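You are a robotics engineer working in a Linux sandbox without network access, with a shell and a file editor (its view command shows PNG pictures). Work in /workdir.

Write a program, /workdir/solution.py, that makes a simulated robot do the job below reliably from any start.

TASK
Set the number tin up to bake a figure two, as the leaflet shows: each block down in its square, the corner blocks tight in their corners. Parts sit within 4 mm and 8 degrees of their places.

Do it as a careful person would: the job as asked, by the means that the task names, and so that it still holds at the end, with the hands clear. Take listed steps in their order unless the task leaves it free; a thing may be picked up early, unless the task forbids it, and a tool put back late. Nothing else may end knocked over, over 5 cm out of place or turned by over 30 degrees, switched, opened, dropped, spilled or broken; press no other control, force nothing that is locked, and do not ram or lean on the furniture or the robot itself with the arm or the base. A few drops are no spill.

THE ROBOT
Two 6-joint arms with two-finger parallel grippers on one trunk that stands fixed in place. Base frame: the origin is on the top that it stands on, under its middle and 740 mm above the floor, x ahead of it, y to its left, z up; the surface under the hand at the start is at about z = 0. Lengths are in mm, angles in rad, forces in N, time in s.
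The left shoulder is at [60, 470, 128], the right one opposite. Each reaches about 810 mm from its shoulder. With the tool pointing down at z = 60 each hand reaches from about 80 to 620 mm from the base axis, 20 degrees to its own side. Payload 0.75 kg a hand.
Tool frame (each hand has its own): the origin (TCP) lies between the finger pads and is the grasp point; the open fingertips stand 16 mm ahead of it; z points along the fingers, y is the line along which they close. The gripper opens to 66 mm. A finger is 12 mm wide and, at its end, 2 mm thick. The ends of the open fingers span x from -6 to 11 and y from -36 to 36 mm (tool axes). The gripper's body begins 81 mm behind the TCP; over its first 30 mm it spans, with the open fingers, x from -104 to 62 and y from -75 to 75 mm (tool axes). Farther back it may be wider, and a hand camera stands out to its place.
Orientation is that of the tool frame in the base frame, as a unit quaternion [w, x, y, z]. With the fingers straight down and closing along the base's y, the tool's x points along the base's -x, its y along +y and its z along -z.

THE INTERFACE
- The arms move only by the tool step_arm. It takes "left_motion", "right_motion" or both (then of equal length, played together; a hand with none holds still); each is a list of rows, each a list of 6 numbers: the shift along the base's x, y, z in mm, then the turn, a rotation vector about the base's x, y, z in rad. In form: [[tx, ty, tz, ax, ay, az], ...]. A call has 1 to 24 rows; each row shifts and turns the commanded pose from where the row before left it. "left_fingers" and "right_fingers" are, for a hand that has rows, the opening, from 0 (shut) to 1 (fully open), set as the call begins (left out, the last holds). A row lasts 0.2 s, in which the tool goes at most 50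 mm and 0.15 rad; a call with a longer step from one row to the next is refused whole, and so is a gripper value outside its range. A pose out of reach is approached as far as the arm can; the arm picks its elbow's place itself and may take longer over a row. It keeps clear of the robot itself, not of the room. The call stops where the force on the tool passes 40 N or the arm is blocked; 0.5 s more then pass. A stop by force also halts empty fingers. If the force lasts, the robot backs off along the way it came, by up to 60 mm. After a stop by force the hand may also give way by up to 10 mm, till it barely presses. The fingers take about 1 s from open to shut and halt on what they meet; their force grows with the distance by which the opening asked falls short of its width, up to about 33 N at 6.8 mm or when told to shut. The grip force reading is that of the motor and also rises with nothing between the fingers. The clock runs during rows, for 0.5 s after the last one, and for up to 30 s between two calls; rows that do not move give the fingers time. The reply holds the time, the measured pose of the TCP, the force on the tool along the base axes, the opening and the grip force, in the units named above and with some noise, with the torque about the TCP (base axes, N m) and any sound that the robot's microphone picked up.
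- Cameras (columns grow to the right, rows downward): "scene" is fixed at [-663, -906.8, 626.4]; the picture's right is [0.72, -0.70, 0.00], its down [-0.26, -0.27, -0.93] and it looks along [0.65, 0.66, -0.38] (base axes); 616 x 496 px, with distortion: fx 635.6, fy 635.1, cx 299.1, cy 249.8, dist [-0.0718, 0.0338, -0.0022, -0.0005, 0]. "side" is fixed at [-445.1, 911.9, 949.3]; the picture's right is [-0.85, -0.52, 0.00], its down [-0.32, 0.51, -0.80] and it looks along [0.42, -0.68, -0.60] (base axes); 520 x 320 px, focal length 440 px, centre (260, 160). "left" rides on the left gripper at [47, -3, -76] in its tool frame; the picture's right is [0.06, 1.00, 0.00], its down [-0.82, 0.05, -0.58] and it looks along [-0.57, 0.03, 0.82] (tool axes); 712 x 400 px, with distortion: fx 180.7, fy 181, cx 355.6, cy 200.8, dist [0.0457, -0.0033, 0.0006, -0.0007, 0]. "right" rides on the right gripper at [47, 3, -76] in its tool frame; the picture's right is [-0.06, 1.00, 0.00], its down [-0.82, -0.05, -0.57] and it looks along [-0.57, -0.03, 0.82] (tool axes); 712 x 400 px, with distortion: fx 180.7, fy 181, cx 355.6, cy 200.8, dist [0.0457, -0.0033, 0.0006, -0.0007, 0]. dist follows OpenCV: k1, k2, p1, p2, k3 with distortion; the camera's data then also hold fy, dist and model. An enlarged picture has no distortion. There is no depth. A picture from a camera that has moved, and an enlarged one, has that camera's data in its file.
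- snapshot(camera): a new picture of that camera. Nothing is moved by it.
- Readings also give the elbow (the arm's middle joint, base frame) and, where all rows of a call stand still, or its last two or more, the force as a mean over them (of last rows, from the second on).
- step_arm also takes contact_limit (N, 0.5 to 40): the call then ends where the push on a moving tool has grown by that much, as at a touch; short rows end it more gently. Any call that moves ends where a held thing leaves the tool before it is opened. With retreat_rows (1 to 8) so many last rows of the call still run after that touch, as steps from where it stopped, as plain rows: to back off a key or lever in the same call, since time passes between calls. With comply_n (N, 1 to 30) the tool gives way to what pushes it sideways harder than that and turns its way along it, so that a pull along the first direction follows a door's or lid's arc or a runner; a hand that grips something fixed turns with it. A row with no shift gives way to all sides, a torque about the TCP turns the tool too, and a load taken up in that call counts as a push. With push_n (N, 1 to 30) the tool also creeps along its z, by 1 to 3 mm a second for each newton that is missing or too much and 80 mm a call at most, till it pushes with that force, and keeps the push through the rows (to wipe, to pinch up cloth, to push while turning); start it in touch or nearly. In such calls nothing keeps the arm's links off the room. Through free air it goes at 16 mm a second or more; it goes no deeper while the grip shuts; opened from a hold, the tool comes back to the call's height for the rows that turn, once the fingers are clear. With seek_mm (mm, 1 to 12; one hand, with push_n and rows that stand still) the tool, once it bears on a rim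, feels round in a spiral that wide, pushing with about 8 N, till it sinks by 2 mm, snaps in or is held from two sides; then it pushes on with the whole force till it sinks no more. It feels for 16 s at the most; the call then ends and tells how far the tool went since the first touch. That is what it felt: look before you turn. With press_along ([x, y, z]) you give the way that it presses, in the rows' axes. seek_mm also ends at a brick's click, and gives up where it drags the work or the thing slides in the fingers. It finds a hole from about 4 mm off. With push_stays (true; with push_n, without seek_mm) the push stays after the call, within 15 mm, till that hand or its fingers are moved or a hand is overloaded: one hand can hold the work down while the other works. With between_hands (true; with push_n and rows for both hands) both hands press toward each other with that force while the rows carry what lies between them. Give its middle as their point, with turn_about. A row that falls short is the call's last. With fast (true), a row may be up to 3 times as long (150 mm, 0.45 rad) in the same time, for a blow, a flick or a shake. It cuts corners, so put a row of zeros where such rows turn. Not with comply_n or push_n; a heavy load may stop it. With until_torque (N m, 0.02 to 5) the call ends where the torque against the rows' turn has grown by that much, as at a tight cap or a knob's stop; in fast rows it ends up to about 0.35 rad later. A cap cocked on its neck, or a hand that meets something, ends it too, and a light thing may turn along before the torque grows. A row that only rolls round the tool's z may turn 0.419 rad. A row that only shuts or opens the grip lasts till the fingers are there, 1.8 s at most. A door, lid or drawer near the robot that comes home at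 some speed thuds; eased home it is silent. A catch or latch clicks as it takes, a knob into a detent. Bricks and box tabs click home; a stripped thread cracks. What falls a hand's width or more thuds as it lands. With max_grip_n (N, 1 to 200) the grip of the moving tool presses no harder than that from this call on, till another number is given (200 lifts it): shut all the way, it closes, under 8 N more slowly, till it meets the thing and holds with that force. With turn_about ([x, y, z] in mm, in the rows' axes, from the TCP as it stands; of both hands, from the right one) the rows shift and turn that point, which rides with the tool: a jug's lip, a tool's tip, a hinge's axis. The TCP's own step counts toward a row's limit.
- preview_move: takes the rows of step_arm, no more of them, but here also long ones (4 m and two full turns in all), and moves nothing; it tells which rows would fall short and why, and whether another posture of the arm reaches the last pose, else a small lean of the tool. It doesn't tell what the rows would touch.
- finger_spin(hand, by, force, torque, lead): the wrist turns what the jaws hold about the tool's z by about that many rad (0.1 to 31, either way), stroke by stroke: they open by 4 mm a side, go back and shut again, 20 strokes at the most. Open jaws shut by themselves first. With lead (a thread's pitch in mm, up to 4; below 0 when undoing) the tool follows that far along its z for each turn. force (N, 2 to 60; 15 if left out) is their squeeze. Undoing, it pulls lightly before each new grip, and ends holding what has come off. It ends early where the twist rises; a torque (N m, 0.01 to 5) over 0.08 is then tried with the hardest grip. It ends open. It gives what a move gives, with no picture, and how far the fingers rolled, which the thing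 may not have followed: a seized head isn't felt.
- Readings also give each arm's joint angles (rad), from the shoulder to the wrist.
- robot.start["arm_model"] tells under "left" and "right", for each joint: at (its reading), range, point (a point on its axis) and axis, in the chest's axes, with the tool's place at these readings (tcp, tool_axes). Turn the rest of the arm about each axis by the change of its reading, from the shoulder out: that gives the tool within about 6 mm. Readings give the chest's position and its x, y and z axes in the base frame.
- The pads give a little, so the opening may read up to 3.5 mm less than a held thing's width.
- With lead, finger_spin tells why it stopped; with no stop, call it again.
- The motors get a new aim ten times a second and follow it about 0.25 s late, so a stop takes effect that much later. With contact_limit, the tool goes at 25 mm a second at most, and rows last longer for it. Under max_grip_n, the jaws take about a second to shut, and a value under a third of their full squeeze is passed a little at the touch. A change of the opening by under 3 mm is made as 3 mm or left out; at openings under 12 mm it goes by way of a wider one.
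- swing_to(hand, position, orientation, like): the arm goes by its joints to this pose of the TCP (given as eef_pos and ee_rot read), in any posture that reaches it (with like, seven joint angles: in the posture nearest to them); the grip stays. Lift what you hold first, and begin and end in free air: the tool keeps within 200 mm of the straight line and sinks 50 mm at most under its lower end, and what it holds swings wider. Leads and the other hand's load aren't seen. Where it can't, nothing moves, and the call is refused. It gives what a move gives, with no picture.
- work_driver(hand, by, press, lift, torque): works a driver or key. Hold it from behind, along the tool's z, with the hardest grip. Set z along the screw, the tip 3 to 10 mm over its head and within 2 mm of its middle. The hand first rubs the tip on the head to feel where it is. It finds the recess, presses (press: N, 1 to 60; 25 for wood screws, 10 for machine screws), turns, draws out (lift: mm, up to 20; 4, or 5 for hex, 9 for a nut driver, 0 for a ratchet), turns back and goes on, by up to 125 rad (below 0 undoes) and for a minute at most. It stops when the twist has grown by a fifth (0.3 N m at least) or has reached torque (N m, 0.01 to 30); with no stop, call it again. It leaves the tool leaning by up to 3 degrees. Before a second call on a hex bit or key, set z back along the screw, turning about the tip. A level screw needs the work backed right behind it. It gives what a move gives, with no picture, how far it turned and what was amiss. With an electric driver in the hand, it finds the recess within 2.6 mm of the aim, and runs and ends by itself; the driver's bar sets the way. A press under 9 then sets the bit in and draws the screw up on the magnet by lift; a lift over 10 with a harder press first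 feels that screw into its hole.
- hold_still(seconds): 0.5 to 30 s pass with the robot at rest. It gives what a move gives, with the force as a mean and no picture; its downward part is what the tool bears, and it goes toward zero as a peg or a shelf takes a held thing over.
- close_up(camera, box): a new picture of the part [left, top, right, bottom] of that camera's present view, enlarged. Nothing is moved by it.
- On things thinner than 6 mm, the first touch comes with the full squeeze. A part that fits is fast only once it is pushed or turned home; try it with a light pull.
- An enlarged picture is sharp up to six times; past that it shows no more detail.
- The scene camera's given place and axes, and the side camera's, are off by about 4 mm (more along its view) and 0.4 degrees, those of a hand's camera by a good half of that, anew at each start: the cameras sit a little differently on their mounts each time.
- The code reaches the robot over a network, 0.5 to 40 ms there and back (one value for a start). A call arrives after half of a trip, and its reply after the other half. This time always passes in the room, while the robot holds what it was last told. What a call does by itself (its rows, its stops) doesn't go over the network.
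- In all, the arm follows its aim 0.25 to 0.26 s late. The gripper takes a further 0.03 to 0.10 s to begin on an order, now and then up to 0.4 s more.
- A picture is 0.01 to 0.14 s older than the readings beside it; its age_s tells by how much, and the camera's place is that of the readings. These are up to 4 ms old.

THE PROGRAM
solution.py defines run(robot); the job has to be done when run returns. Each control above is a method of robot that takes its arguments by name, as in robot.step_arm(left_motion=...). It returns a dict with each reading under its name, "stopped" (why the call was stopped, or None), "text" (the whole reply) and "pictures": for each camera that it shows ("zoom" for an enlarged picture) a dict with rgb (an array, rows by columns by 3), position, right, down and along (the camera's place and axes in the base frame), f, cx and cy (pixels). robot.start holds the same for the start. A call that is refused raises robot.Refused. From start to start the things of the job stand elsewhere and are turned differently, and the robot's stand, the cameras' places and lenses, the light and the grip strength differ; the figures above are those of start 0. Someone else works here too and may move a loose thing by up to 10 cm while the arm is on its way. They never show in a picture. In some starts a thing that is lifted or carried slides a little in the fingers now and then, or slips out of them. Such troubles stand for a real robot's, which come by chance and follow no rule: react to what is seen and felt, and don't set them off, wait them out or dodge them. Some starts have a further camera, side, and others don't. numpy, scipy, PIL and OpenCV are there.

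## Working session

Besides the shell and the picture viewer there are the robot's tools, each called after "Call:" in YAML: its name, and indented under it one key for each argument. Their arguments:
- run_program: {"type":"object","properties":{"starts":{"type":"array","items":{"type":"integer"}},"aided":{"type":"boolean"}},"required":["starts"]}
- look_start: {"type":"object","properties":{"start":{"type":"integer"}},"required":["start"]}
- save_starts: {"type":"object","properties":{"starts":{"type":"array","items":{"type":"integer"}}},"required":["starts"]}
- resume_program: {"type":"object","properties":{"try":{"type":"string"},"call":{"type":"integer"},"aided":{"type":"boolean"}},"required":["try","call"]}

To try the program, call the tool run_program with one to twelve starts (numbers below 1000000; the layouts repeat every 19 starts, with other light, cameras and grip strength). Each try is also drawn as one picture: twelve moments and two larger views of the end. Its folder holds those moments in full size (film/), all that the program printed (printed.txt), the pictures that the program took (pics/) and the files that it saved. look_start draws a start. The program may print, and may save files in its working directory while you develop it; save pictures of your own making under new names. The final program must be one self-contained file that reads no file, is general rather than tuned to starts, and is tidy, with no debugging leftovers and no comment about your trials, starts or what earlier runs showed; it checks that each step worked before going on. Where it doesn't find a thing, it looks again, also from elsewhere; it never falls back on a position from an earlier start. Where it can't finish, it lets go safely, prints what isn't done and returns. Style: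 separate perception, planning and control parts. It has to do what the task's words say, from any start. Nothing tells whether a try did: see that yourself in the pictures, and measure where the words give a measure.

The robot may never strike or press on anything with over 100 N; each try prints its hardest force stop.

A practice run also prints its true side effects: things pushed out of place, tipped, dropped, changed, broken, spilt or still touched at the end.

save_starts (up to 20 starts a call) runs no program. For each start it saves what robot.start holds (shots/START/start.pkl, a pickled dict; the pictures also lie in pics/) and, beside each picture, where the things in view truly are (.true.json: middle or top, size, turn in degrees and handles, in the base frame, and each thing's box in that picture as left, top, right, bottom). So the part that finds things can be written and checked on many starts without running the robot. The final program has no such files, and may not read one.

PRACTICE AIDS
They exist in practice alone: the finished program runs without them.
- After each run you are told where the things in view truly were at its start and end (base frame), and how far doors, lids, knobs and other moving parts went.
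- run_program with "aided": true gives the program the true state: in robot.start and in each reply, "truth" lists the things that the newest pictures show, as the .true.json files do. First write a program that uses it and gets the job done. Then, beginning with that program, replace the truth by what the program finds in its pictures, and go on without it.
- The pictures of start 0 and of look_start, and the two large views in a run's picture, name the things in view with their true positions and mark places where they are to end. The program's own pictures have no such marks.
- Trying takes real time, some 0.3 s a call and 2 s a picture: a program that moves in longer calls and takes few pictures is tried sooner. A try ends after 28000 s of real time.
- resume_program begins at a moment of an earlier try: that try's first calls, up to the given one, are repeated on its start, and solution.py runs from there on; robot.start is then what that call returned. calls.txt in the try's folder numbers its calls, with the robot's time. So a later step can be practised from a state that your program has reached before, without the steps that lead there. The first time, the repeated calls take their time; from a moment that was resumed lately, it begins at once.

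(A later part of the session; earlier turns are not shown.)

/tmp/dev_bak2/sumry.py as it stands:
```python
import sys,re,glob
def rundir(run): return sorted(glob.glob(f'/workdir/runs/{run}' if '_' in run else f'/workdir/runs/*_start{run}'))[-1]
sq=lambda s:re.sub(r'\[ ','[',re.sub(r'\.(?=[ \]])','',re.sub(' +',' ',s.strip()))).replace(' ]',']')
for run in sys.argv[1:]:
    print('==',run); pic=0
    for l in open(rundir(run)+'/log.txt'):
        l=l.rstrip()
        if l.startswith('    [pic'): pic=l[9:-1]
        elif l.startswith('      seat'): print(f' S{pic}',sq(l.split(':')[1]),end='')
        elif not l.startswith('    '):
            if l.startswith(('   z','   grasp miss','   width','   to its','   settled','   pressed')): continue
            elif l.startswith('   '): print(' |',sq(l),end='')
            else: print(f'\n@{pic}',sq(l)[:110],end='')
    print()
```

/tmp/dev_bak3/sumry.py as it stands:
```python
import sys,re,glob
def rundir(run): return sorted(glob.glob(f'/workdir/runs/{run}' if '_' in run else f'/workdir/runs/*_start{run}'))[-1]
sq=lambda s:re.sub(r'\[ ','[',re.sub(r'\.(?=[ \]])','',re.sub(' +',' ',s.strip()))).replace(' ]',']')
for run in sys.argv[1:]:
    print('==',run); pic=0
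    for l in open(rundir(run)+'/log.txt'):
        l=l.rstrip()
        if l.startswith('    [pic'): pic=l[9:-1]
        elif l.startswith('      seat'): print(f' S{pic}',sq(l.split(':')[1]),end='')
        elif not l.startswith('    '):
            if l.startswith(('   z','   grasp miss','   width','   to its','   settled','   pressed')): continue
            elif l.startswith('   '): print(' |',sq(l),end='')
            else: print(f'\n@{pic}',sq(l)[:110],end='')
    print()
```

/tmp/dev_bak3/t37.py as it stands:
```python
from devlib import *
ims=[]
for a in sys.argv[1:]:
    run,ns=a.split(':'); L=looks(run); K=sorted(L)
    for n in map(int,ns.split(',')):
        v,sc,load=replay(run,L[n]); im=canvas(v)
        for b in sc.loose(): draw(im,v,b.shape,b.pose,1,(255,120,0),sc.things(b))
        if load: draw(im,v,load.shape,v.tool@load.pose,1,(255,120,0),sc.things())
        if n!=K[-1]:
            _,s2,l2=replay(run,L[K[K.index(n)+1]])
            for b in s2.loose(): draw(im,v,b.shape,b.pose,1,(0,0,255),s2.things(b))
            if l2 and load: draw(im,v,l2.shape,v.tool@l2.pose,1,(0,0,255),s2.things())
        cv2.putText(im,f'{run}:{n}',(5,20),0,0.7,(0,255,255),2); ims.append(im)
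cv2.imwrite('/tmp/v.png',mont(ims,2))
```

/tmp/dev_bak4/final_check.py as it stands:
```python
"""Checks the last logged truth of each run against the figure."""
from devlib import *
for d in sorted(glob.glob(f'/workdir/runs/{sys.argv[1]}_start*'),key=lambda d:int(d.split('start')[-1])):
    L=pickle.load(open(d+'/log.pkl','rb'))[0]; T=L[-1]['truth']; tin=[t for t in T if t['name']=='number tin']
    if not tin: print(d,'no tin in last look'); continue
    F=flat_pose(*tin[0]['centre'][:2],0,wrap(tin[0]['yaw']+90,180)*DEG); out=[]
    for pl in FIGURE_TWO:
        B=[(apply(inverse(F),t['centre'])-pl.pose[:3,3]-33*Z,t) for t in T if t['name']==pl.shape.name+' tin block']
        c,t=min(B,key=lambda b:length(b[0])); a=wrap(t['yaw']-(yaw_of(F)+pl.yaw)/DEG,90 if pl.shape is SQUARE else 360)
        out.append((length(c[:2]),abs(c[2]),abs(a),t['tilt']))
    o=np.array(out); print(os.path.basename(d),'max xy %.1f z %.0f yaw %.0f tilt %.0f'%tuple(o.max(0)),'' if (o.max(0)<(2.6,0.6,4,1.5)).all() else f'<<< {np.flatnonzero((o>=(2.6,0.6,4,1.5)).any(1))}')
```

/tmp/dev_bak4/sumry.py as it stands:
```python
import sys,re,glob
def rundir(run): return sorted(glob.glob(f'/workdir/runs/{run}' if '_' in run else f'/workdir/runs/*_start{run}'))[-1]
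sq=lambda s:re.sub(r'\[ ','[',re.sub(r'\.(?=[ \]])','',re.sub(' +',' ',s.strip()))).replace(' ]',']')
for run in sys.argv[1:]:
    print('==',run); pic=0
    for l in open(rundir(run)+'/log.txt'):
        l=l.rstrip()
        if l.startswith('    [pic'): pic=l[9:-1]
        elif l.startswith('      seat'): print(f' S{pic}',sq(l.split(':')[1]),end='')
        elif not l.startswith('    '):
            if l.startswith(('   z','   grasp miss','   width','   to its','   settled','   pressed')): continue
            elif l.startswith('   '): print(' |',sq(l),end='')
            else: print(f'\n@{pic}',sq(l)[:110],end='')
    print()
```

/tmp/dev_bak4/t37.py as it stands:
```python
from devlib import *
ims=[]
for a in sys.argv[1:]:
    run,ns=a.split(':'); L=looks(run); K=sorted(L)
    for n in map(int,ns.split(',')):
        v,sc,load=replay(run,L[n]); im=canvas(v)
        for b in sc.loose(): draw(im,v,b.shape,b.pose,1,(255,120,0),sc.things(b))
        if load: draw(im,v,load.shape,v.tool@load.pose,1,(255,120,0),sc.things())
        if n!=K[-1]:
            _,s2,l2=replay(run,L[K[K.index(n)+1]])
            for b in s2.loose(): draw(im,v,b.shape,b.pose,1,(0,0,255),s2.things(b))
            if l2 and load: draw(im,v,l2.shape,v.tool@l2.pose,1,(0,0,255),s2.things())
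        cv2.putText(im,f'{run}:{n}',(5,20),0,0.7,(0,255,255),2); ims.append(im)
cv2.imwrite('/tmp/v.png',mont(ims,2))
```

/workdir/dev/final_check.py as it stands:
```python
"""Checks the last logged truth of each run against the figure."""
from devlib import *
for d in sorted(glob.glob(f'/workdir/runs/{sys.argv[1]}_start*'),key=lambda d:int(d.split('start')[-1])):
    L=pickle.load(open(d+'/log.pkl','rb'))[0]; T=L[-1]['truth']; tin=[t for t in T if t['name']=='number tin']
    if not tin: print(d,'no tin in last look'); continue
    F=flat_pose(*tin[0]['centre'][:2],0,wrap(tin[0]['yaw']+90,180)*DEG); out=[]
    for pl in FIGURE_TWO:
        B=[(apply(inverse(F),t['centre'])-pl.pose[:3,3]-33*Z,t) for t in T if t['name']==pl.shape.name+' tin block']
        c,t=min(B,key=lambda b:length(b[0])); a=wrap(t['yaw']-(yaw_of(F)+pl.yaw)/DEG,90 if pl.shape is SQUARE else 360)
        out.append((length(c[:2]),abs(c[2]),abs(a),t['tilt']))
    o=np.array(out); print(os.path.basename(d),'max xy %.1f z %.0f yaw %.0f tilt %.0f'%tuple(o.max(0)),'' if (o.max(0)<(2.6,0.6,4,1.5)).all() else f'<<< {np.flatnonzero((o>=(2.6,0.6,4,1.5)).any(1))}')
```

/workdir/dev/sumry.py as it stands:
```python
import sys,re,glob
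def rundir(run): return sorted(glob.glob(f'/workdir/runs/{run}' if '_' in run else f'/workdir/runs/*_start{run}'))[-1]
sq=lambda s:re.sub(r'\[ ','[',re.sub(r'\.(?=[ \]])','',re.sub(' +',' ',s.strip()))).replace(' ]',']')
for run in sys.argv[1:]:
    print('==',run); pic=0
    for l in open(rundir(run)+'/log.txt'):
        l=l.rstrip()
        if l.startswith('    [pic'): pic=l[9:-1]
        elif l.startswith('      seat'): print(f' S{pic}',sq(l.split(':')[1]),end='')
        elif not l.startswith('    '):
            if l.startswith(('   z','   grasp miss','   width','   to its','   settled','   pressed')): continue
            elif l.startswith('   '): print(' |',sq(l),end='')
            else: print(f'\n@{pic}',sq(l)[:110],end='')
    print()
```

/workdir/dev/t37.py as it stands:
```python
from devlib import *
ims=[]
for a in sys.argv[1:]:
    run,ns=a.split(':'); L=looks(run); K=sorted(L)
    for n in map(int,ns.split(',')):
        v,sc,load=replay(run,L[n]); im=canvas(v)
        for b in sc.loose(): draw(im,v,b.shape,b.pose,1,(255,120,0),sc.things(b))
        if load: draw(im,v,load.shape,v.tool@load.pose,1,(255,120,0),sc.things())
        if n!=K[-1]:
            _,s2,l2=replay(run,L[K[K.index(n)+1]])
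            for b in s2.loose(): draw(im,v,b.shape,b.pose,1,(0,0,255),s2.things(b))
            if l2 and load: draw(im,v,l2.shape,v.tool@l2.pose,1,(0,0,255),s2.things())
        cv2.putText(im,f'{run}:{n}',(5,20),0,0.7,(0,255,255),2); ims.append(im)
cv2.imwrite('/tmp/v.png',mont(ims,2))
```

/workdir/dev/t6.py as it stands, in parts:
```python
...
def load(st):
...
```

Call:
run_program:
  starts: [2014,2015,2016,2017,2018,2019,2020,2021,2022,2023,2025,2026]
  aided: true

```text
start 2014: the program ran to its end; ended at 494 s after 323 calls; force stops 0; side effects: none; picture: runs/020_start2014/film.png
truly, at the start (base frame, mm): number tin middle [273.0, 36.0, 25.0], turned -88.0 degrees; square tin block middle [285.0, 339.0, 41.0], turned -168.0 degrees; square tin block middle [167.0, 225.0, 37.0], turned 2.0 degrees; square tin block middle [369.0, 359.0, 41.0], turned 12.0 degrees; square tin block middle [261.0, 237.0, 41.0], turned 22.0 degrees; corner tin block middle [296.0, -211.0, 41.0], turned 158.0 degrees; corner tin block middle [23.0, -262.0, 33.0], turned -135.0 degrees; corner tin block middle [360.0, -81.0, 4.0], turned 12.0 degrees; corner tin block middle [400.0, -296.0, 41.0], turned -25.0 degrees; corner block board middle [336.0, -215.0, 4.0], turned -91.0 degrees; number tin leaflet middle [550.0, 4.0, 133.0], turned -90.0 degrees; square block board middle [282.0, 263.0, 4.0], turned -88.0 degrees
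truly, at the end (base frame, mm): number tin middle [273.0, 36.0, 25.0], turned -88.0 degrees; square tin block middle [223.0, -18.0, 37.0], turned -179.0 degrees; square tin block middle [221.0, 34.0, 37.0], turned 92.0 degrees; square tin block middle [325.0, 38.0, 37.0], turned -179.0 degrees; square tin block middle [324.0, 90.0, 37.0], turned -178.0 degrees; corner tin block middle [376.0, 91.0, 37.0], turned -178.0 degrees; corner tin block middle [379.0, -14.0, 37.0], turned 91.0 degrees; corner tin block middle [274.0, -17.0, 37.0], turned 1.0 degrees; corner tin block middle [273.0, 88.0, 37.0], turned -178.0 degrees; square block board middle [282.0, 263.0, 4.0], turned -88.0 degrees; corner block board middle [336.0, -215.0, 4.0], turned -91.0 degrees
Trying again: the tin is not where it was.
Trying again: the corner has moved.
Trying again: the hand has no room at the corner.
Trying again: the hand has no room at the corner.
calls 323 looks 118 real s 917

start 2015: the program ran to its end; ended at 394 s after 291 calls; force stops 0; side effects: none; picture: runs/020_start2015/film.png
truly, at the start (base frame, mm): number tin middle [281.0, 73.0, 25.0], turned 84.0 degrees; square tin block middle [217.0, 396.0, 39.0], turned 40.0 degrees; square tin block middle [282.0, 257.0, 41.0], turned -97.0 degrees; square tin block middle [321.0, 362.0, 41.0], turned 103.0 degrees; square tin block middle [355.0, 281.0, 41.0], turned 6.0 degrees; corner tin block middle [224.0, -106.0, 38.0], turned -146.0 degrees; corner tin block middle [133.0, -275.0, 33.0], turned 163.0 degrees; corner tin block middle [430.0, -145.0, 41.0], turned 82.0 degrees; corner tin block middle [429.0, -296.0, 25.0], turned -19.0 degrees; corner block board middle [350.0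, -153.0, 4.0], turned -81.0 degrees; square block board middle [330.0, 305.0, 4.0], turned -90.0 degrees; number tin leaflet middle [599.0, 128.0, 133.0], turned -92.0 degrees
truly, at the end (base frame, mm): number tin middle [281.0, 73.0, 25.0], turned 84.0 degrees; square tin block middle [230.0, 78.0, 37.0], turned -6.0 degrees; square tin block middle [224.0, 26.0, 37.0], turned -7.0 degrees; square tin block middle [333.0, 67.0, 37.0], turned 84.0 degrees; square tin block middle [339.0, 120.0, 37.0], turned 174.0 degrees; corner tin block middle [391.0, 114.0, 37.0], turned 174.0 degrees; corner tin block middle [207.0, -309.0, 25.0], turned -70.0 degrees; corner tin block middle [380.0, 10.0, 37.0], turned 84.0 degrees; corner tin block middle [287.0, 124.0, 37.0], turned 175.0 degrees; square block board middle [330.0, 305.0, 4.0], turned -90.0 degrees; corner block board middle [350.0, -153.0, 4.0], turned -81.0 degrees
Trying again: a move was stopped: stopped in row 8 (right hand): the held thing left the tool; the commanded pose is now the measured one.
Trying again: the hand does not get to the corner.
Trying again: the right arm has no clear way.
Trying again: the right arm has no clear way.
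Trying again: the right arm has no clear way.
Trying again: the right arm has no clear way.
Trying again: the right arm has no clear way.
Trying again: the right arm has no clear way.
Trying again: the right arm has no clear way.
Not done: middle right corner
calls 291 looks 104 real s 740

start 2016: the program ran to its end; ended at 522 s after 338 calls; force stops 0; side effects: none; picture: runs/020_start2016/film.png
truly, at the start (base frame, mm): number tin middle [257.0, 63.0, 25.0], turned -93.0 degrees; square tin block middle [229.0, 398.0, 41.0], turned -126.0 degrees; square tin block middle [196.0, 241.0, 41.0], turned -69.0 degrees; square tin block middle [339.0, 414.0, 41.0], turned 115.0 degrees; square tin block middle [313.0, 225.0, 41.0], turned 71.0 degrees; corner tin block middle [287.0, -116.0, 41.0], turned 51.0 degrees; corner tin block middle [212.0, -243.0, 41.0], turned 172.0 degrees; corner tin block middle [412.0, -105.0, 0.0], turned -72.0 degrees; corner tin block middle [351.0, -267.0, 41.0], turned -111.0 degrees; corner block board middle [274.0, -169.0, 4.0], turned -85.0 degrees; number tin leaflet middle [557.0, 86.0, 133.0], turned -90.0 degrees; square block board middle [282.0, 321.0, 4.0], turned -88.0 degrees
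truly, at the end (base frame, mm): number tin middle [257.0, 63.0, 25.0], turned -93.0 degrees; square tin block middle [205.0, 65.0, 37.0], turned 177.0 degrees; square tin block middle [309.0, 61.0, 37.0], turned -93.0 degrees; square tin block middle [311.0, 113.0, 37.0], turned -92.0 degrees; square tin block middle [202.0, 14.0, 37.0], turned 177.0 degrees; corner tin block middle [364.0, 111.0, 37.0], turned 177.0 degrees; corner tin block middle [359.0, 7.0, 37.0], turned 87.0 degrees; corner tin block middle [260.0, 115.0, 37.0], turned 178.0 degrees; corner tin block middle [254.0, 10.0, 37.0], turned -2.0 degrees; square block board middle [282.0, 321.0, 4.0], turned -88.0 degrees; corner block board middle [274.0, -169.0, 4.0], turned -85.0 degrees
Trying again: the corner is no longer where it was.
Trying again: the corner is no longer where it was.
Trying again: the corner is no longer where it was.
calls 338 looks 120 real s 969

start 2017: the program ran to its end; ended at 445 s after 309 calls; force stops 0; side effects: none; picture: runs/020_start2017/film.png
truly, at the start (base frame, mm): number tin middle [325.0, 75.0, 25.0], turned -90.0 degrees; square tin block middle [235.0, 390.0, 41.0], turned 7.0 degrees; square tin block middle [280.0, 207.0, 41.0], turned -180.0 degrees; square tin block middle [333.0, 327.0, 41.0], turned 91.0 degrees; square tin block middle [438.0, 326.0, 40.0], turned 52.0 degrees; corner tin block middle [282.0, -107.0, 41.0], turned -90.0 degrees; corner tin block middle [238.0, -295.0, 33.0], turned -48.0 degrees; corner tin block middle [378.0, -107.0, 41.0], turned 95.0 degrees; corner tin block middle [378.0, -203.0, 41.0], turned -175.0 degrees; corner block board middle [330.0, -155.0, 4.0], turned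 -90.0 degrees; square block board middle [330.0, 305.0, 4.0], turned -90.0 degrees; number tin leaflet middle [598.0, 71.0, 133.0], turned -92.0 degrees
truly, at the end (base frame, mm): number tin middle [325.0, 74.0, 25.0], turned -90.0 degrees; square tin block middle [377.0, 127.0, 37.0], turned 0.0 degrees; square tin block middle [377.0, 75.0, 37.0], turned 0.0 degrees; square tin block middle [273.0, 22.0, 37.0], turned 180.0 degrees; square tin block middle [273.0, 75.0, 37.0], turned -90.0 degrees; corner tin block middle [430.0, 127.0, 37.0], turned 180.0 degrees; corner tin block middle [324.0, 21.0, 37.0], turned 0.0 degrees; corner tin block middle [427.0, 22.0, 37.0], turned 89.0 degrees; corner tin block middle [326.0, 127.0, 37.0], turned 180.0 degrees; square block board middle [330.0, 305.0, 4.0], turned -90.0 degrees; corner block board middle [330.0, -155.0, 4.0], turned -90.0 degrees
Trying again: a move was stopped: stopped in row 5 (left hand): the held thing left the tool; the commanded pose is now the measured one.
Trying again: the corner is no longer where it was.
calls 309 looks 113 real s 833

start 2018: the program ran to its end; ended at 440 s after 309 calls; force stops 0; side effects: none; picture: runs/020_start2018/film.png
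truly, at the start (base frame, mm): number tin middle [330.0, 95.0, 25.0], turned -88.0 degrees; square tin block middle [313.0, 314.0, 41.0], turned 166.0 degrees; square tin block middle [311.0, 238.0, 41.0], turned 88.0 degrees; square tin block middle [444.0, 394.0, 38.0], turned -103.0 degrees; square tin block middle [386.0, 271.0, 41.0], turned -176.0 degrees; corner tin block middle [304.0, -49.0, 41.0], turned 88.0 degrees; corner tin block middle [258.0, -233.0, 41.0], turned 130.0 degrees; corner tin block middle [412.0, -107.0, 41.0], turned -59.0 degrees; corner tin block middle [417.0, -233.0, 41.0], turned -98.0 degrees; corner block board middle [330.0, -155.0, 4.0], turned -90.0 degrees; square block board middle [330.0, 305.0, 4.0], turned -90.0 degrees; number tin leaflet middle [595.0, 109.0, 133.0], turned -91.0 degrees
truly, at the end (base frame, mm): number tin middle [330.0, 95.0, 25.0], turned -88.0 degrees; square tin block middle [280.0, 41.0, 37.0], turned 93.0 degrees; square tin block middle [381.0, 97.0, 37.0], turned -178.0 degrees; square tin block middle [278.0, 92.0, 37.0], turned 93.0 degrees; square tin block middle [380.0, 149.0, 37.0], turned 2.0 degrees; corner tin block middle [432.0, 149.0, 37.0], turned -180.0 degrees; corner tin block middle [436.0, 45.0, 37.0], turned 91.0 degrees; corner tin block middle [328.0, 147.0, 37.0], turned -180.0 degrees; corner tin block middle [332.0, 42.0, 37.0], turned 3.0 degrees; square block board middle [330.0, 305.0, 4.0], turned -90.0 degrees; corner block board middle [330.0, -155.0, 4.0], turned -90.0 degrees
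Trying again: the square is no longer where it was.
Trying again: the top left corner does not sit right.
calls 309 looks 114 real s 801

start 2019: the program ran to its end; ended at 514 s after 356 calls; force stops 0; side effects: none; picture: runs/020_start2019/film.png
truly, at the start (base frame, mm): number tin middle [273.0, 38.0, 25.0], turned 88.0 degrees; square tin block middle [269.0, 345.0, 41.0], turned 44.0 degrees; square tin block middle [177.0, 184.0, 41.0], turned 61.0 degrees; square tin block middle [396.0, 277.0, 38.0], turned -85.0 degrees; square tin block middle [387.0, 185.0, 39.0], turned -158.0 degrees; corner tin block middle [282.0, -96.0, 41.0], turned -21.0 degrees; corner tin block middle [153.0, -329.0, 0.0], turned 119.0 degrees; corner tin block middle [423.0, -152.0, 27.0], turned 159.0 degrees; corner tin block middle [351.0, -215.0, 41.0], turned 20.0 degrees; corner block board middle [279.0, -199.0, 4.0], turned -88.0 degrees; square block board middle [279.0, 252.0, 4.0], turned -92.0 degrees; number tin leaflet middle [539.0, 16.0, 133.0], turned -86.0 degrees
truly, at the end (base frame, mm): number tin middle [273.0, 38.0, 25.0], turned 88.0 degrees; square tin block middle [327.0, 89.0, 37.0], turned -1.0 degrees; square tin block middle [222.0, 40.0, 37.0], turned -91.0 degrees; square tin block middle [326.0, 36.0, 37.0], turned -92.0 degrees; square tin block middle [219.0, -12.0, 37.0], turned 88.0 degrees; corner tin block middle [379.0, 86.0, 37.0], turned 179.0 degrees; corner tin block middle [276.0, 90.0, 37.0], turned 178.0 degrees; corner tin block middle [270.0, -14.0, 37.0], turned -2.0 degrees; corner tin block middle [376.0, -18.0, 37.0], turned 88.0 degrees; square block board middle [279.0, 252.0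, 4.0], turned -92.0 degrees; corner block board middle [279.0, -199.0, 4.0], turned -88.0 degrees
Trying again: the square has moved.
calls 356 looks 126 real s 968

start 2020: the program ran to its end; ended at 477 s after 335 calls; force stops 0; side effects: none; picture: runs/020_start2020/film.png
truly, at the start (base frame, mm): number tin middle [201.0, -17.0, 25.0], turned -88.0 degrees; square tin block middle [199.0, 315.0, 41.0], turned 4.0 degrees; square tin block middle [138.0, 154.0, 41.0], turned -61.0 degrees; square tin block middle [304.0, 235.0, 41.0], turned 39.0 degrees; square tin block middle [266.0, 137.0, 41.0], turned -106.0 degrees; corner tin block middle [182.0, -207.0, 41.0], turned -90.0 degrees; corner tin block middle [203.0, -398.0, 25.0], turned 19.0 degrees; corner tin block middle [275.0, -181.0, 41.0], turned -39.0 degrees; corner tin block middle [351.0, -330.0, 37.0], turned 0.0 degrees; number tin leaflet middle [476.0, -39.0, 133.0], turned -96.0 degrees; square block board middle [236.0, 218.0, 4.0], turned -92.0 degrees; corner block board middle [230.0, -255.0, 4.0], turned -90.0 degrees
truly, at the end (base frame, mm): number tin middle [201.0, -17.0, 25.0], turned -88.0 degrees; square tin block middle [151.0, -71.0, 37.0], turned 2.0 degrees; square tin block middle [251.0, 37.0, 37.0], turned 93.0 degrees; square tin block middle [149.0, -20.0, 37.0], turned 2.0 degrees; square tin block middle [252.0, -15.0, 37.0], turned -88.0 degrees; corner tin block middle [199.0, 34.0, 37.0], turned -177.0 degrees; corner tin block middle [202.0, -68.0, 37.0], turned 2.0 degrees; corner tin block middle [303.0, 40.0, 37.0], turned -178.0 degrees; corner tin block middle [307.0, -65.0, 37.0], turned 93.0 degrees; corner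 block board middle [230.0, -255.0, 4.0], turned -90.0 degrees; square block board middle [236.0, 218.0, 4.0], turned -92.0 degrees
Trying again: a move was stopped: stopped in row 6 (right hand): the held thing left the tool; the commanded pose is now the measured one.
Trying again: a move was stopped: stopped in row 7 (right hand): the held thing left the tool; the commanded pose is now the measured one.
Trying again: the corner is no longer where it was.
calls 335 looks 123 real s 903

start 2021: the program ran to its end; ended at 493 s after 334 calls; force stops 0; side effects: none; picture: runs/020_start2021/film.png
truly, at the start (base frame, mm): number tin middle [325.0, 75.0, 25.0], turned -90.0 degrees; square tin block middle [316.0, 411.0, 41.0], turned -113.0 degrees; square tin block middle [256.0, 278.0, 41.0], turned -27.0 degrees; square tin block middle [399.0, 340.0, 41.0], turned -7.0 degrees; square tin block middle [367.0, 215.0, 39.0], turned -112.0 degrees; corner tin block middle [240.0, -56.0, 41.0], turned 96.0 degrees; corner tin block middle [300.0, -237.0, 41.0], turned -76.0 degrees; corner tin block middle [367.0, -63.0, 41.0], turned 24.0 degrees; corner tin block middle [420.0, -225.0, 41.0], turned -104.0 degrees; corner block board middle [330.0, -155.0, 4.0], turned -90.0 degrees; square block board middle [325.0, 327.0, 4.0], turned -92.0 degrees; number tin leaflet middle [575.0, 96.0, 133.0], turned -91.0 degrees
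truly, at the end (base frame, mm): number tin middle [325.0, 75.0, 25.0], turned -90.0 degrees; square tin block middle [376.0, 127.0, 37.0], turned -90.0 degrees; square tin block middle [377.0, 75.0, 37.0], turned 179.0 degrees; square tin block middle [273.0, 23.0, 37.0], turned 0.0 degrees; square tin block middle [274.0, 74.0, 37.0], turned -89.0 degrees; corner tin block middle [324.0, 23.0, 37.0], turned 0.0 degrees; corner tin block middle [430.0, 22.0, 37.0], turned 90.0 degrees; corner tin block middle [430.0, 126.0, 37.0], turned -180.0 degrees; corner tin block middle [324.0, 128.0, 37.0], turned 179.0 degrees; square block board middle [325.0, 327.0, 4.0], turned -92.0 degrees; corner block board middle [330.0, -155.0, 4.0], turned -90.0 degrees
Trying again: the corner is no longer where it was.
Trying again: the corner is no longer where it was.
calls 334 looks 123 real s 958

start 2022: the program ran to its end; ended at 379 s after 270 calls; force stops 0; side effects: none; picture: runs/020_start2022/film.png
truly, at the start (base frame, mm): number tin middle [202.0, 28.0, 25.0], turned -96.0 degrees; square tin block middle [136.0, 343.0, 41.0], turned 74.0 degrees; square tin block middle [113.0, 208.0, 38.0], turned 108.0 degrees; square tin block middle [265.0, 329.0, 41.0], turned 154.0 degrees; square tin block middle [261.0, 209.0, 41.0], turned -90.0 degrees; corner tin block middle [169.0, -188.0, 41.0], turned 130.0 degrees; corner tin block middle [188.0, -282.0, 41.0], turned 108.0 degrees; corner tin block middle [343.0, -192.0, 41.0], turned -117.0 degrees; corner tin block middle [269.0, -145.0, 41.0], turned -60.0 degrees; number tin leaflet middle [503.0, 40.0, 133.0], turned -90.0 degrees; square block board middle [230.0,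 255.0, 4.0], turned -90.0 degrees; corner block board middle [241.0, -197.0, 4.0], turned -87.0 degrees
truly, at the end (base frame, mm): number tin middle [203.0, 28.0, 25.0], turned -96.0 degrees; square tin block middle [151.0, 34.0, 37.0], turned 175.0 degrees; square tin block middle [145.0, -18.0, 37.0], turned 83.0 degrees; square tin block middle [254.0, 24.0, 37.0], turned -7.0 degrees; square tin block middle [259.0, 75.0, 37.0], turned -6.0 degrees; corner tin block middle [208.0, 81.0, 37.0], turned 174.0 degrees; corner tin block middle [196.0, -24.0, 37.0], turned -6.0 degrees; corner tin block middle [301.0, -35.0, 37.0], turned 84.0 degrees; corner tin block middle [312.0, 70.0, 37.0], turned 174.0 degrees; square block board middle [230.0, 255.0, 4.0], turned -90.0 degrees; corner block board middle [241.0, -197.0, 4.0], turned -87.0 degrees
Trying again: the square has moved.
calls 270 looks 99 real s 760

start 2023: the program ran to its end; ended at 767 s after 465 calls; force stops 0; side effects: none; picture: runs/020_start2023/film.png
truly, at the start (base frame, mm): number tin middle [306.0, 28.0, 25.0], turned -93.0 degrees; square tin block middle [300.0, 329.0, 41.0], turned -88.0 degrees; square tin block middle [257.0, 238.0, 41.0], turned -84.0 degrees; square tin block middle [423.0, 291.0, 41.0], turned 77.0 degrees; square tin block middle [371.0, 217.0, 41.0], turned -94.0 degrees; corner tin block middle [201.0, -91.0, 25.0], turned -118.0 degrees; corner tin block middle [232.0, -328.0, 33.0], turned -66.0 degrees; corner tin block middle [317.0, -209.0, 41.0], turned -102.0 degrees; corner tin block middle [402.0, -289.0, 41.0], turned -16.0 degrees; corner block board middle [324.0, -207.0, 4.0], turned -110.0 degrees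; number tin leaflet middle [576.0, -22.0, 133.0], turned -89.0 degrees; square block board middle [326.0, 268.0, 4.0], turned -94.0 degrees
truly, at the end (base frame, mm): number tin middle [306.0, 28.0, 25.0], turned -93.0 degrees; square tin block middle [252.0, -22.0, 37.0], turned 178.0 degrees; square tin block middle [361.0, 78.0, 37.0], turned 87.0 degrees; square tin block middle [255.0, 30.0, 37.0], turned 87.0 degrees; square tin block middle [358.0, 25.0, 37.0], turned 87.0 degrees; corner tin block middle [303.0, -25.0, 37.0], turned -2.0 degrees; corner tin block middle [308.0, 81.0, 37.0], turned 177.0 degrees; corner tin block middle [413.0, 76.0, 37.0], turned 178.0 degrees; corner tin block middle [407.0, -28.0, 37.0], turned 87.0 degrees; square block board middle [326.0, 268.0, 4.0], turned -94.0 degrees; corner block board middle [324.0, -207.0, 4.0], turned -110.0 degrees
Trying again: the corner is no longer where it was.
Trying again: the tin is not where it was.
Trying again: the corner is no longer where it was.
Trying again: the corner is no longer where it was.
Trying again: the corner is no longer where it was.
Trying again: the corner is no longer where it was.
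Trying again: the corner is no longer where it was.
Trying again: the corner is no longer where it was.
Trying again: the corner is no longer where it was.
calls 465 looks 164 real s 1383

start 2025: the program ran to its end; ended at 404 s after 266 calls; force stops 0; side effects: none; picture: runs/020_start2025/film.png
truly, at the start (base frame, mm): number tin middle [251.0, 77.0, 25.0], turned -90.0 degrees; square tin block middle [232.0, 353.0, 41.0], turned -86.0 degrees; square tin block middle [193.0, 257.0, 41.0], turned 31.0 degrees; square tin block middle [389.0, 401.0, 40.0], turned 37.0 degrees; square tin block middle [315.0, 230.0, 41.0], turned -23.0 degrees; corner tin block middle [248.0, -131.0, 41.0], turned 27.0 degrees; corner tin block middle [164.0, -284.0, 37.0], turned 63.0 degrees; corner tin block middle [353.0, -71.0, 41.0], turned -135.0 degrees; corner tin block middle [395.0, -235.0, 37.0], turned 6.0 degrees; number tin leaflet middle [533.0, 88.0, 133.0], turned -94.0 degrees; corner block board middle [275.0, -175.0, 4.0], turned -90.0 degrees; square block board middle [280.0, 305.0, 4.0], turned -90.0 degrees
truly, at the end (base frame, mm): number tin middle [251.0, 77.0, 25.0], turned -90.0 degrees; square tin block middle [199.0, 25.0, 37.0], turned -90.0 degrees; square tin block middle [302.0, 78.0, 37.0], turned 180.0 degrees; square tin block middle [199.0, 76.0, 37.0], turned -180.0 degrees; square tin block middle [302.0, 130.0, 37.0], turned 1.0 degrees; corner tin block middle [251.0, 130.0, 37.0], turned -179.0 degrees; corner tin block middle [250.0, 25.0, 37.0], turned 0.0 degrees; corner tin block middle [355.0, 130.0, 37.0], turned 180.0 degrees; corner tin block middle [355.0, 26.0, 37.0], turned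 90.0 degrees; square block board middle [280.0, 305.0, 4.0], turned -90.0 degrees; corner block board middle [275.0, -175.0, 4.0], turned -90.0 degrees
Trying again: the corner has moved.
calls 266 looks 98 real s 763

start 2026: the program ran to its end; ended at 421 s after 305 calls; force stops 0; side effects: none; picture: runs/020_start2026/film.png
truly, at the start (base frame, mm): number tin middle [268.0, 9.0, 25.0], turned -90.0 degrees; square tin block middle [219.0, 355.0, 41.0], turned 69.0 degrees; square tin block middle [195.0, 255.0, 41.0], turned 14.0 degrees; square tin block middle [300.0, 314.0, 41.0], turned 145.0 degrees; square tin block middle [317.0, 157.0, 41.0], turned 34.0 degrees; corner tin block middle [183.0, -158.0, 41.0], turned 177.0 degrees; corner tin block middle [188.0, -334.0, 33.0], turned 78.0 degrees; corner tin block middle [384.0, -167.0, 41.0], turned -85.0 degrees; corner tin block middle [377.0, -307.0, 41.0], turned -85.0 degrees; number tin leaflet middle [525.0, 8.0, 133.0], turned -90.0 degrees; square block board middle [266.0, 254.0, 4.0], turned -103.0 degrees; corner block board middle [280.0, -205.0, 4.0], turned -90.0 degrees
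truly, at the end (base frame, mm): number tin middle [268.0, 9.0, 25.0], turned -90.0 degrees; square tin block middle [215.0, -42.0, 37.0], turned 0.0 degrees; square tin block middle [320.0, 10.0, 37.0], turned 89.0 degrees; square tin block middle [319.0, 61.0, 37.0], turned 90.0 degrees; square tin block middle [215.0, 10.0, 37.0], turned 179.0 degrees; corner tin block middle [372.0, 61.0, 37.0], turned -179.0 degrees; corner tin block middle [267.0, -43.0, 37.0], turned 0.0 degrees; corner tin block middle [372.0, -44.0, 37.0], turned 90.0 degrees; corner tin block middle [268.0, 62.0, 37.0], turned -179.0 degrees; square block board middle [266.0, 254.0, 4.0], turned -103.0 degrees; corner block board middle [280.0, -205.0, 4.0], turned -90.0 degrees
Trying again: a move was stopped: stopped in row 7 (left hand): the held thing left the tool; the commanded pose is now the measured one.
Trying again: a move was stopped: stopped in row 5 (left hand): the held thing left the tool; the commanded pose is now the measured one.
Trying again: the tin is not where it was.
calls 305 looks 114 real s 832
```

```bash
cd /workdir/dev; python final_check.py 020 | cut -c5-; python sumry.py 020_start2015 | cut -c1-150 | tail -21;  python sumry.py 020_start2023 | cut -c1-130 | tail -26
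```

```text
start2014 max xy 1.8 z 0 yaw 1 tilt 0 
start2015 max xy 103.3 z 0 yaw 179 tilt 0 <<< [7]
start2016 max xy 1.6 z 0 yaw 1 tilt 0 
start2017 max xy 2.0 z 0 yaw 1 tilt 0 
start2018 max xy 1.7 z 0 yaw 2 tilt 0 
start2019 max xy 1.2 z 0 yaw 1 tilt 0 
start2020 max xy 1.4 z 0 yaw 1 tilt 0 
start2021 max xy 1.4 z 0 yaw 1 tilt 0 
start2022 max xy 1.6 z 0 yaw 1 tilt 0 
start2023 max xy 1.6 z 0 yaw 1 tilt 0 
start2025 max xy 1.4 z 0 yaw 1 tilt 0 
start2026 max xy 1.4 z 0 yaw 1 tilt 0 
@48 upper middle square: left cost 0.2 width 15.0 tilt 0 from [316 357 32] leaning 0 S76 [-0.2 -0.3 -0.1] [-0 0.1 -0.1] S78 [-0.2 -0.3 -0.2] [0 0.1 -0
@78 lower right square: left cost 0.3 width 15.0 tilt 0 from [282 250 31] leaning 1 S105 [-0.1 0.1 -0] [0.1 0.1 -0] S107 [-0 0.1 -0] [0.2 0.1 -0.1]
@107 lower middle square: left cost 0.4 width 15.0 tilt 0 from [220 396 32] leaning 11 S133 [-0.2 0.1 -0] [0 0.2 -0] S135 [-0.1 0.1 -0] [0.1 0.3 0]
@135 top left corner: left cost 5.0 width 15.0 tilt 15 from [240 -95 34] leaning 12 S161 [0.2 0.6 -0] [0.1 -0.2 -0.2] S163 [0.1 0.4 -0] [0.1 -0.1 -0.3
@163 top right corner: right cost 4.1 width 15.0 tilt 15 from [441 -159 34] leaning 1 S191 [0.4 0.4 -0] [-0.1 -0 -0.3] S193 [0.6 0.3 -0.1] [-0 -0.1 -0
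@193 middle left corner: right cost 11.2 width 15.0 tilt 30 from [146 -276 30] leaning 1
@205 Trying again: a move was stopped: stopped in row 8 (right hand): the held thing left the tool; the commanded p
@209 middle left corner: right cost 22.0 width 15.0 tilt 45 from [424 -293 14] leaning 89 | to (array([162., -193., 4]), 0)
@231 middle left corner: right cost 9.9 width 15.0 tilt 30 from [151 -190 27] leaning 1 S261 [-0.2 -0.6 0] [0.1 0 1.6] S263 [-0.3 -0.6 0.1] [0.1 0 1.5
@263 middle right corner: right cost 17.7 width 15.0 tilt 60 from [217 -297 18] leaning 90
@275 Trying again: the hand does not get to the corner.
@275 Trying again: the right arm has no clear way.
@275 Trying again: the right arm has no clear way.
@275 Trying again: the right arm has no clear way.
@275 Trying again: the right arm has no clear way.
@275 Trying again: the right arm has no clear way.
@283 middle right corner: right cost 17.8 width 15.0 tilt 60 from [215 -293 21] leaning 91
@283 Trying again: the right arm has no clear way.
@287 middle right corner: right cost 19.2 width 15.0 tilt 60 from [215 -294 21] leaning 91
@287 Trying again: the right arm has no clear way.
@287 Not done: middle right corner
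@153 Trying again: the corner is no longer where it was.
@156 top left corner: right cost 9.7 width 15.0 tilt 30 from [384 -296 33] leaning 1
@175 Trying again: the tin is not where it was. S188 [0.3 0.6 -0.1] [0 0 -0] S188 [-0.8 -0.1 -0.1] [0.1 -0.1 -0.4] S188 [0.6 -0.4 
@188 top left corner: right cost 10.5 width 15.0 tilt 30 from [390 -340 30] leaning 0
@193 Trying again: the corner is no longer where it was.
@198 top left corner: right cost 10.4 width 15.0 tilt 30 from [313 -206 33] leaning 3
@202 Trying again: the corner is no longer where it was.
@205 top left corner: right cost 10.7 width 15.0 tilt 30 from [255 -297 82] leaning 12
@209 Trying again: the corner is no longer where it was.
@217 top left corner: right cost 10.7 width 15.0 tilt 30 from [199 -293 18] leaning 1
@220 Trying again: the corner is no longer where it was.
@223 top left corner: right cost 11.6 width 15.0 tilt 30 from [302 -211 20] leaning 4 S254 [-0.1 0.2 0.1] [0.1 0 0.9] S256 [0.6 -0
@256 top right corner: right cost 4.0 width 15.0 tilt 15 from [390 -329 18] leaning 5 S283 [-0.6 1.1 0] [0 -0.1 -0.3] S285 [-0.6 0
@285 middle left corner: right cost 7.6 width 15.0 tilt 20 from [235 -315 28] leaning 3 S317 [-1 0.4 -0] [-0.1 -0.1 -0.7] S319 [-1
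@319 middle right corner: right cost 25.9 width 45.4 tilt 90 from [216 -75 13] leaning 86 | to (array([176., -229., 29]), 90)
@337 middle right corner: right cost 15.3 width 15.0 tilt 45 from [151 -224 18] leaning 91 | to (array([159., -229., 4]), 0)
@355 middle right corner: right cost 3.2 width 15.0 tilt 0 from [149 -220 30] leaning 0
@359 Trying again: the corner is no longer where it was.
@361 middle right corner: right cost 15.3 width 15.0 tilt 45 from [91 -243 14] leaning 91 | to (array([147., -208., 4]), 0)
@383 middle right corner: right cost 3.2 width 15.0 tilt 0 from [150 -220 30] leaning 0
@387 Trying again: the corner is no longer where it was.
@389 middle right corner: right cost 17.6 width 15.0 tilt 60 from [155 -181 9] leaning 91 | to (array([138., -217., 4]), 0)
@408 middle right corner: right cost 3.3 width 15.0 tilt 0 from [149 -220 30] leaning 0
@412 Trying again: the corner is no longer where it was.
@414 middle right corner: right cost 15.1 width 15.0 tilt 45 from [110 -206 9] leaning 91 | to (array([288., -217., 4]), 0)
@433 middle right corner: right cost 3.2 width 15.0 tilt 0 from [303 -219 24] leaning 2 S459 [0.4 -1.2 0.8] [-1 -1 0.3] S461 [-0.4
```

```bash
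cd /workdir/dev; sed -n '/pic 263/,$p' ../runs/020_start2015/log.txt | grep -v "worths\|seat \|tin hits" | cut -c1-120 | head -22; python - <<'E'
from devlib import *
L,M=pickle.load(open('/workdir/runs/020_start2015/log.pkl','rb'))
for n,k,r in M:
    if 263<n<290: 
        s='right' if 'right_motion' in k else 'left'; m=np.array(k[s+'_motion'])
        print(n,s[0],len(m),m.sum(0)[:3].round(),np.round(r[s+'_eef_pos']),np.round(r[s+'_contact_force']),np.round(r[s+'_joint angles'],2),[l for l in r['text'].split('\n') if 'short' in l or 'clear' in l or 'reach' in l][:1])
E
python t37.py 020_start2015:271,275 020_start2023:355,359,383,387 | cut -c1-100 | head -0
```

```text
    [pic 263]
      tin near hits 97 support 0.80 doubt 0.18
middle right corner: right cost 17.7 width 15.0 tilt 60 from [ 217. -297.   18.] leaning 90 
    [pic 267]
      corner at [ 217. -297.   18.] worth 0.87 moved [-3.4  1.8  2.9] [ 1.2  0.1 -0.3]
    [pic 269]
      corner at [ 214. -295.   21.] worth 0.90 moved [-0.6  0.3  0.4] [-0.5  0.4  0.4]
    [pic 271]
      corner at [ 213. -295.   21.] worth 0.92 moved [-0.   0.1  0. ] [ 0. -0.  0.]
   grasp miss [ 4.1 13.7 46.8]
    [pic 273]
      corner at [ 213. -295.   21.] worth 0.91 moved [ 0.5 -0.2 -0.4] [ 0.4 -0.3 -0.3]
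   grasp miss [10.2 25.3 52. ]
    [pic 275]
      corner at [ 214. -295.   21.] worth 0.92 moved [1.  0.7 0.9] [ 0.1 -0.3 -0.7]
   grasp miss [22.6 54.5 77.6]
Trying again: the hand does not get to the corner.
Trying again: the right arm has no clear way.
Trying again: the right arm has no clear way.
Trying again: the right arm has no clear way.
Trying again: the right arm has no clear way.
Trying again: the right arm has no clear way.
264 r 3 [0. 0. 0.] [289. 111. 110.] [ 3.  8. -0.] [ 1.19  0.64  0.    1.09  0.03  0.87 -0.06] []
265 r 24 [-149. -392.  -31.] [ 143. -280.  102.] [ 1.  4. -1.] [ 1.61 -0.57  0.    2.61 -0.57  1.01 -1.38] []
266 r 5 [  5. -41. -21.] [ 148. -322.   81.] [ 1.  4. -0.] [ 1.67 -0.7   0.    2.78 -0.64  1.03 -1.51] []
268 r 5 [ 19.   7. -42.] [ 156. -320.   63.] [0. 1. 3.] [ 1.6  -0.61  0.    2.8  -0.68  0.92 -1.49] ["right hand out of reach, approached as far as the arm can: row 2 (row 2: the arm would meet the robot's body; short by 11.0 mm and 0.0 rad)"]
270 r 6 [ 14.  -3. -28.] [ 156. -328.   62.] [-2.  1.  2.] [ 1.6  -0.62  0.    2.8  -0.66  0.96 -1.52] ["right hand out of reach, approached as far as the arm can: row 2 (row 2: the arm would meet the robot's body; short by 9.0 mm and 0.0 rad)"]
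272 r 7 [ 1. -6. -6.] [ 153. -340.   65.] [-1.  0.  2.] [ 1.62 -0.66  0.    2.81 -0.62  1.03 -1.54] ["right hand out of reach, approached as far as the arm can: row 5 (row 5: the arm would meet the robot's body; short by 10.0 mm and 0.017 rad)"]
274 r 7 [ 2. -7. -8.] [ 139. -367.   88.] [ 3.  3. -0.] [ 1.78 -0.79  0.    2.78 -0.54  1.31 -1.54] ["right hand out of reach, approached as far as the arm can: row 1 (row 1: the arm would meet the robot's body; short by 4.0 mm and 0.0 rad)"]
276 r 7 [-56. -68. 112.] [ 138. -369.   90.] [ 3.  3. -2.] [ 1.79 -0.8   0.    2.77 -0.53  1.33 -1.54] ["right hand out of reach, approached as far as the arm can: row 1 (row 1: the arm would meet the robot's body; short by 36.0 mm and 0.052 rad)"]
277 r 5 [-5. -2.  4.] [ 138. -369.   90.] [ 3.  3. -2.] [ 1.79 -0.8   0.    2.77 -0.53  1.33 -1.54] ["right hand out of reach, approached as far as the arm can: row 1 (row 1: the arm would meet the robot's body; short by 31.0 mm and 0.017 rad)"]
278 r 5 [-4. -0.  4.] [ 138. -369.   90.] [ 3.  3. -2.] [ 1.79 -0.8   0.    2.77 -0.53  1.33 -1.54] ["right hand out of reach, approached as far as the arm can: row 1 (row 1: the arm would meet the robot's body; short by 29.0 mm and 0.035 rad)"]
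279 r 5 [-4.  0.  4.] [ 138. -369.   90.] [ 3.  2. -2.] [ 1.79 -0.8   0.    2.77 -0.53  1.33 -1.54] ["right hand out of reach, approached as far as the arm can: row 1 (row 1: the arm would meet the robot's body; short by 30.0 mm and 0.035 rad)"]
280 r 5 [-4.  0.  4.] [ 138. -369.   90.] [ 2.  2. -2.] [ 1.79 -0.8   0.    2.77 -0.53  1.33 -1.54] ["right hand out of reach, approached as far as the arm can: row 1 (row 1: the arm would meet the robot's body; short by 29.0 mm and 0.035 rad)"]
281 r 5 [-4.  0.  4.] [ 138. -369.   90.] [ 2.  3. -1.] [ 1.79 -0.8   0.    2.77 -0.53  1.33 -1.54] ["right hand out of reach, approached as far as the arm can: row 1 (row 1: the arm would meet the robot's body; short by 29.0 mm and 0.035 rad)"]
282 r 13 [ 48.   2. 103.] [ 138. -369.   90.] [ 4.  3. -2.] [ 1.79 -0.8   0.    2.77 -0.53  1.33 -1.54] ["right hand out of reach, approached as far as the arm can: row 1 (row 1: the arm would meet the robot's body; short by 45.0 mm and 0.052 rad)"]
284 r 3 [0. 0. 0.] [ 138. -369.   90.] [ 2.  2. -2.] [ 1.79 -0.8   0.    2.77 -0.53  1.33 -1.53] []
285 r 9 [-51.  -0. -97.] [ 138. -369.   90.] [ 3.  2. -1.] [ 1.79 -0.8   0.    2.77 -0.53  1.33 -1.53] ["right hand out of reach, approached as far as the arm can: row 1 (row 1: the arm would meet the robot's body; short by 27.0 mm and 0.14 rad)"]
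286 r 13 [ 48.   2. 103.] [ 138. -369.   90.] [ 0. -0.  4.] [ 1.78 -0.8   0.    2.77 -0.53  1.32 -1.53] ["right hand out of reach, approached as far as the arm can: row 1 (row 1: the arm would meet the robot's body; short by 40.0 mm and 0.052 rad)"]
288 r 3 [0. 0. 0.] [ 138. -369.   90.] [-1.  0.  6.] [ 1.78 -0.8   0.    2.77 -0.53  1.32 -1.53] []
289 r 9 [-50.  -0. -97.] [ 138. -369.   90.] [-0.  1.  5.] [ 1.78 -0.8   0.    2.77 -0.53  1.32 -1.53] ["right hand out of reach, approached as far as the arm can: row 1 (row 1: the arm would meet the robot's body; short by 28.0 mm and 0.14 rad)"]
```

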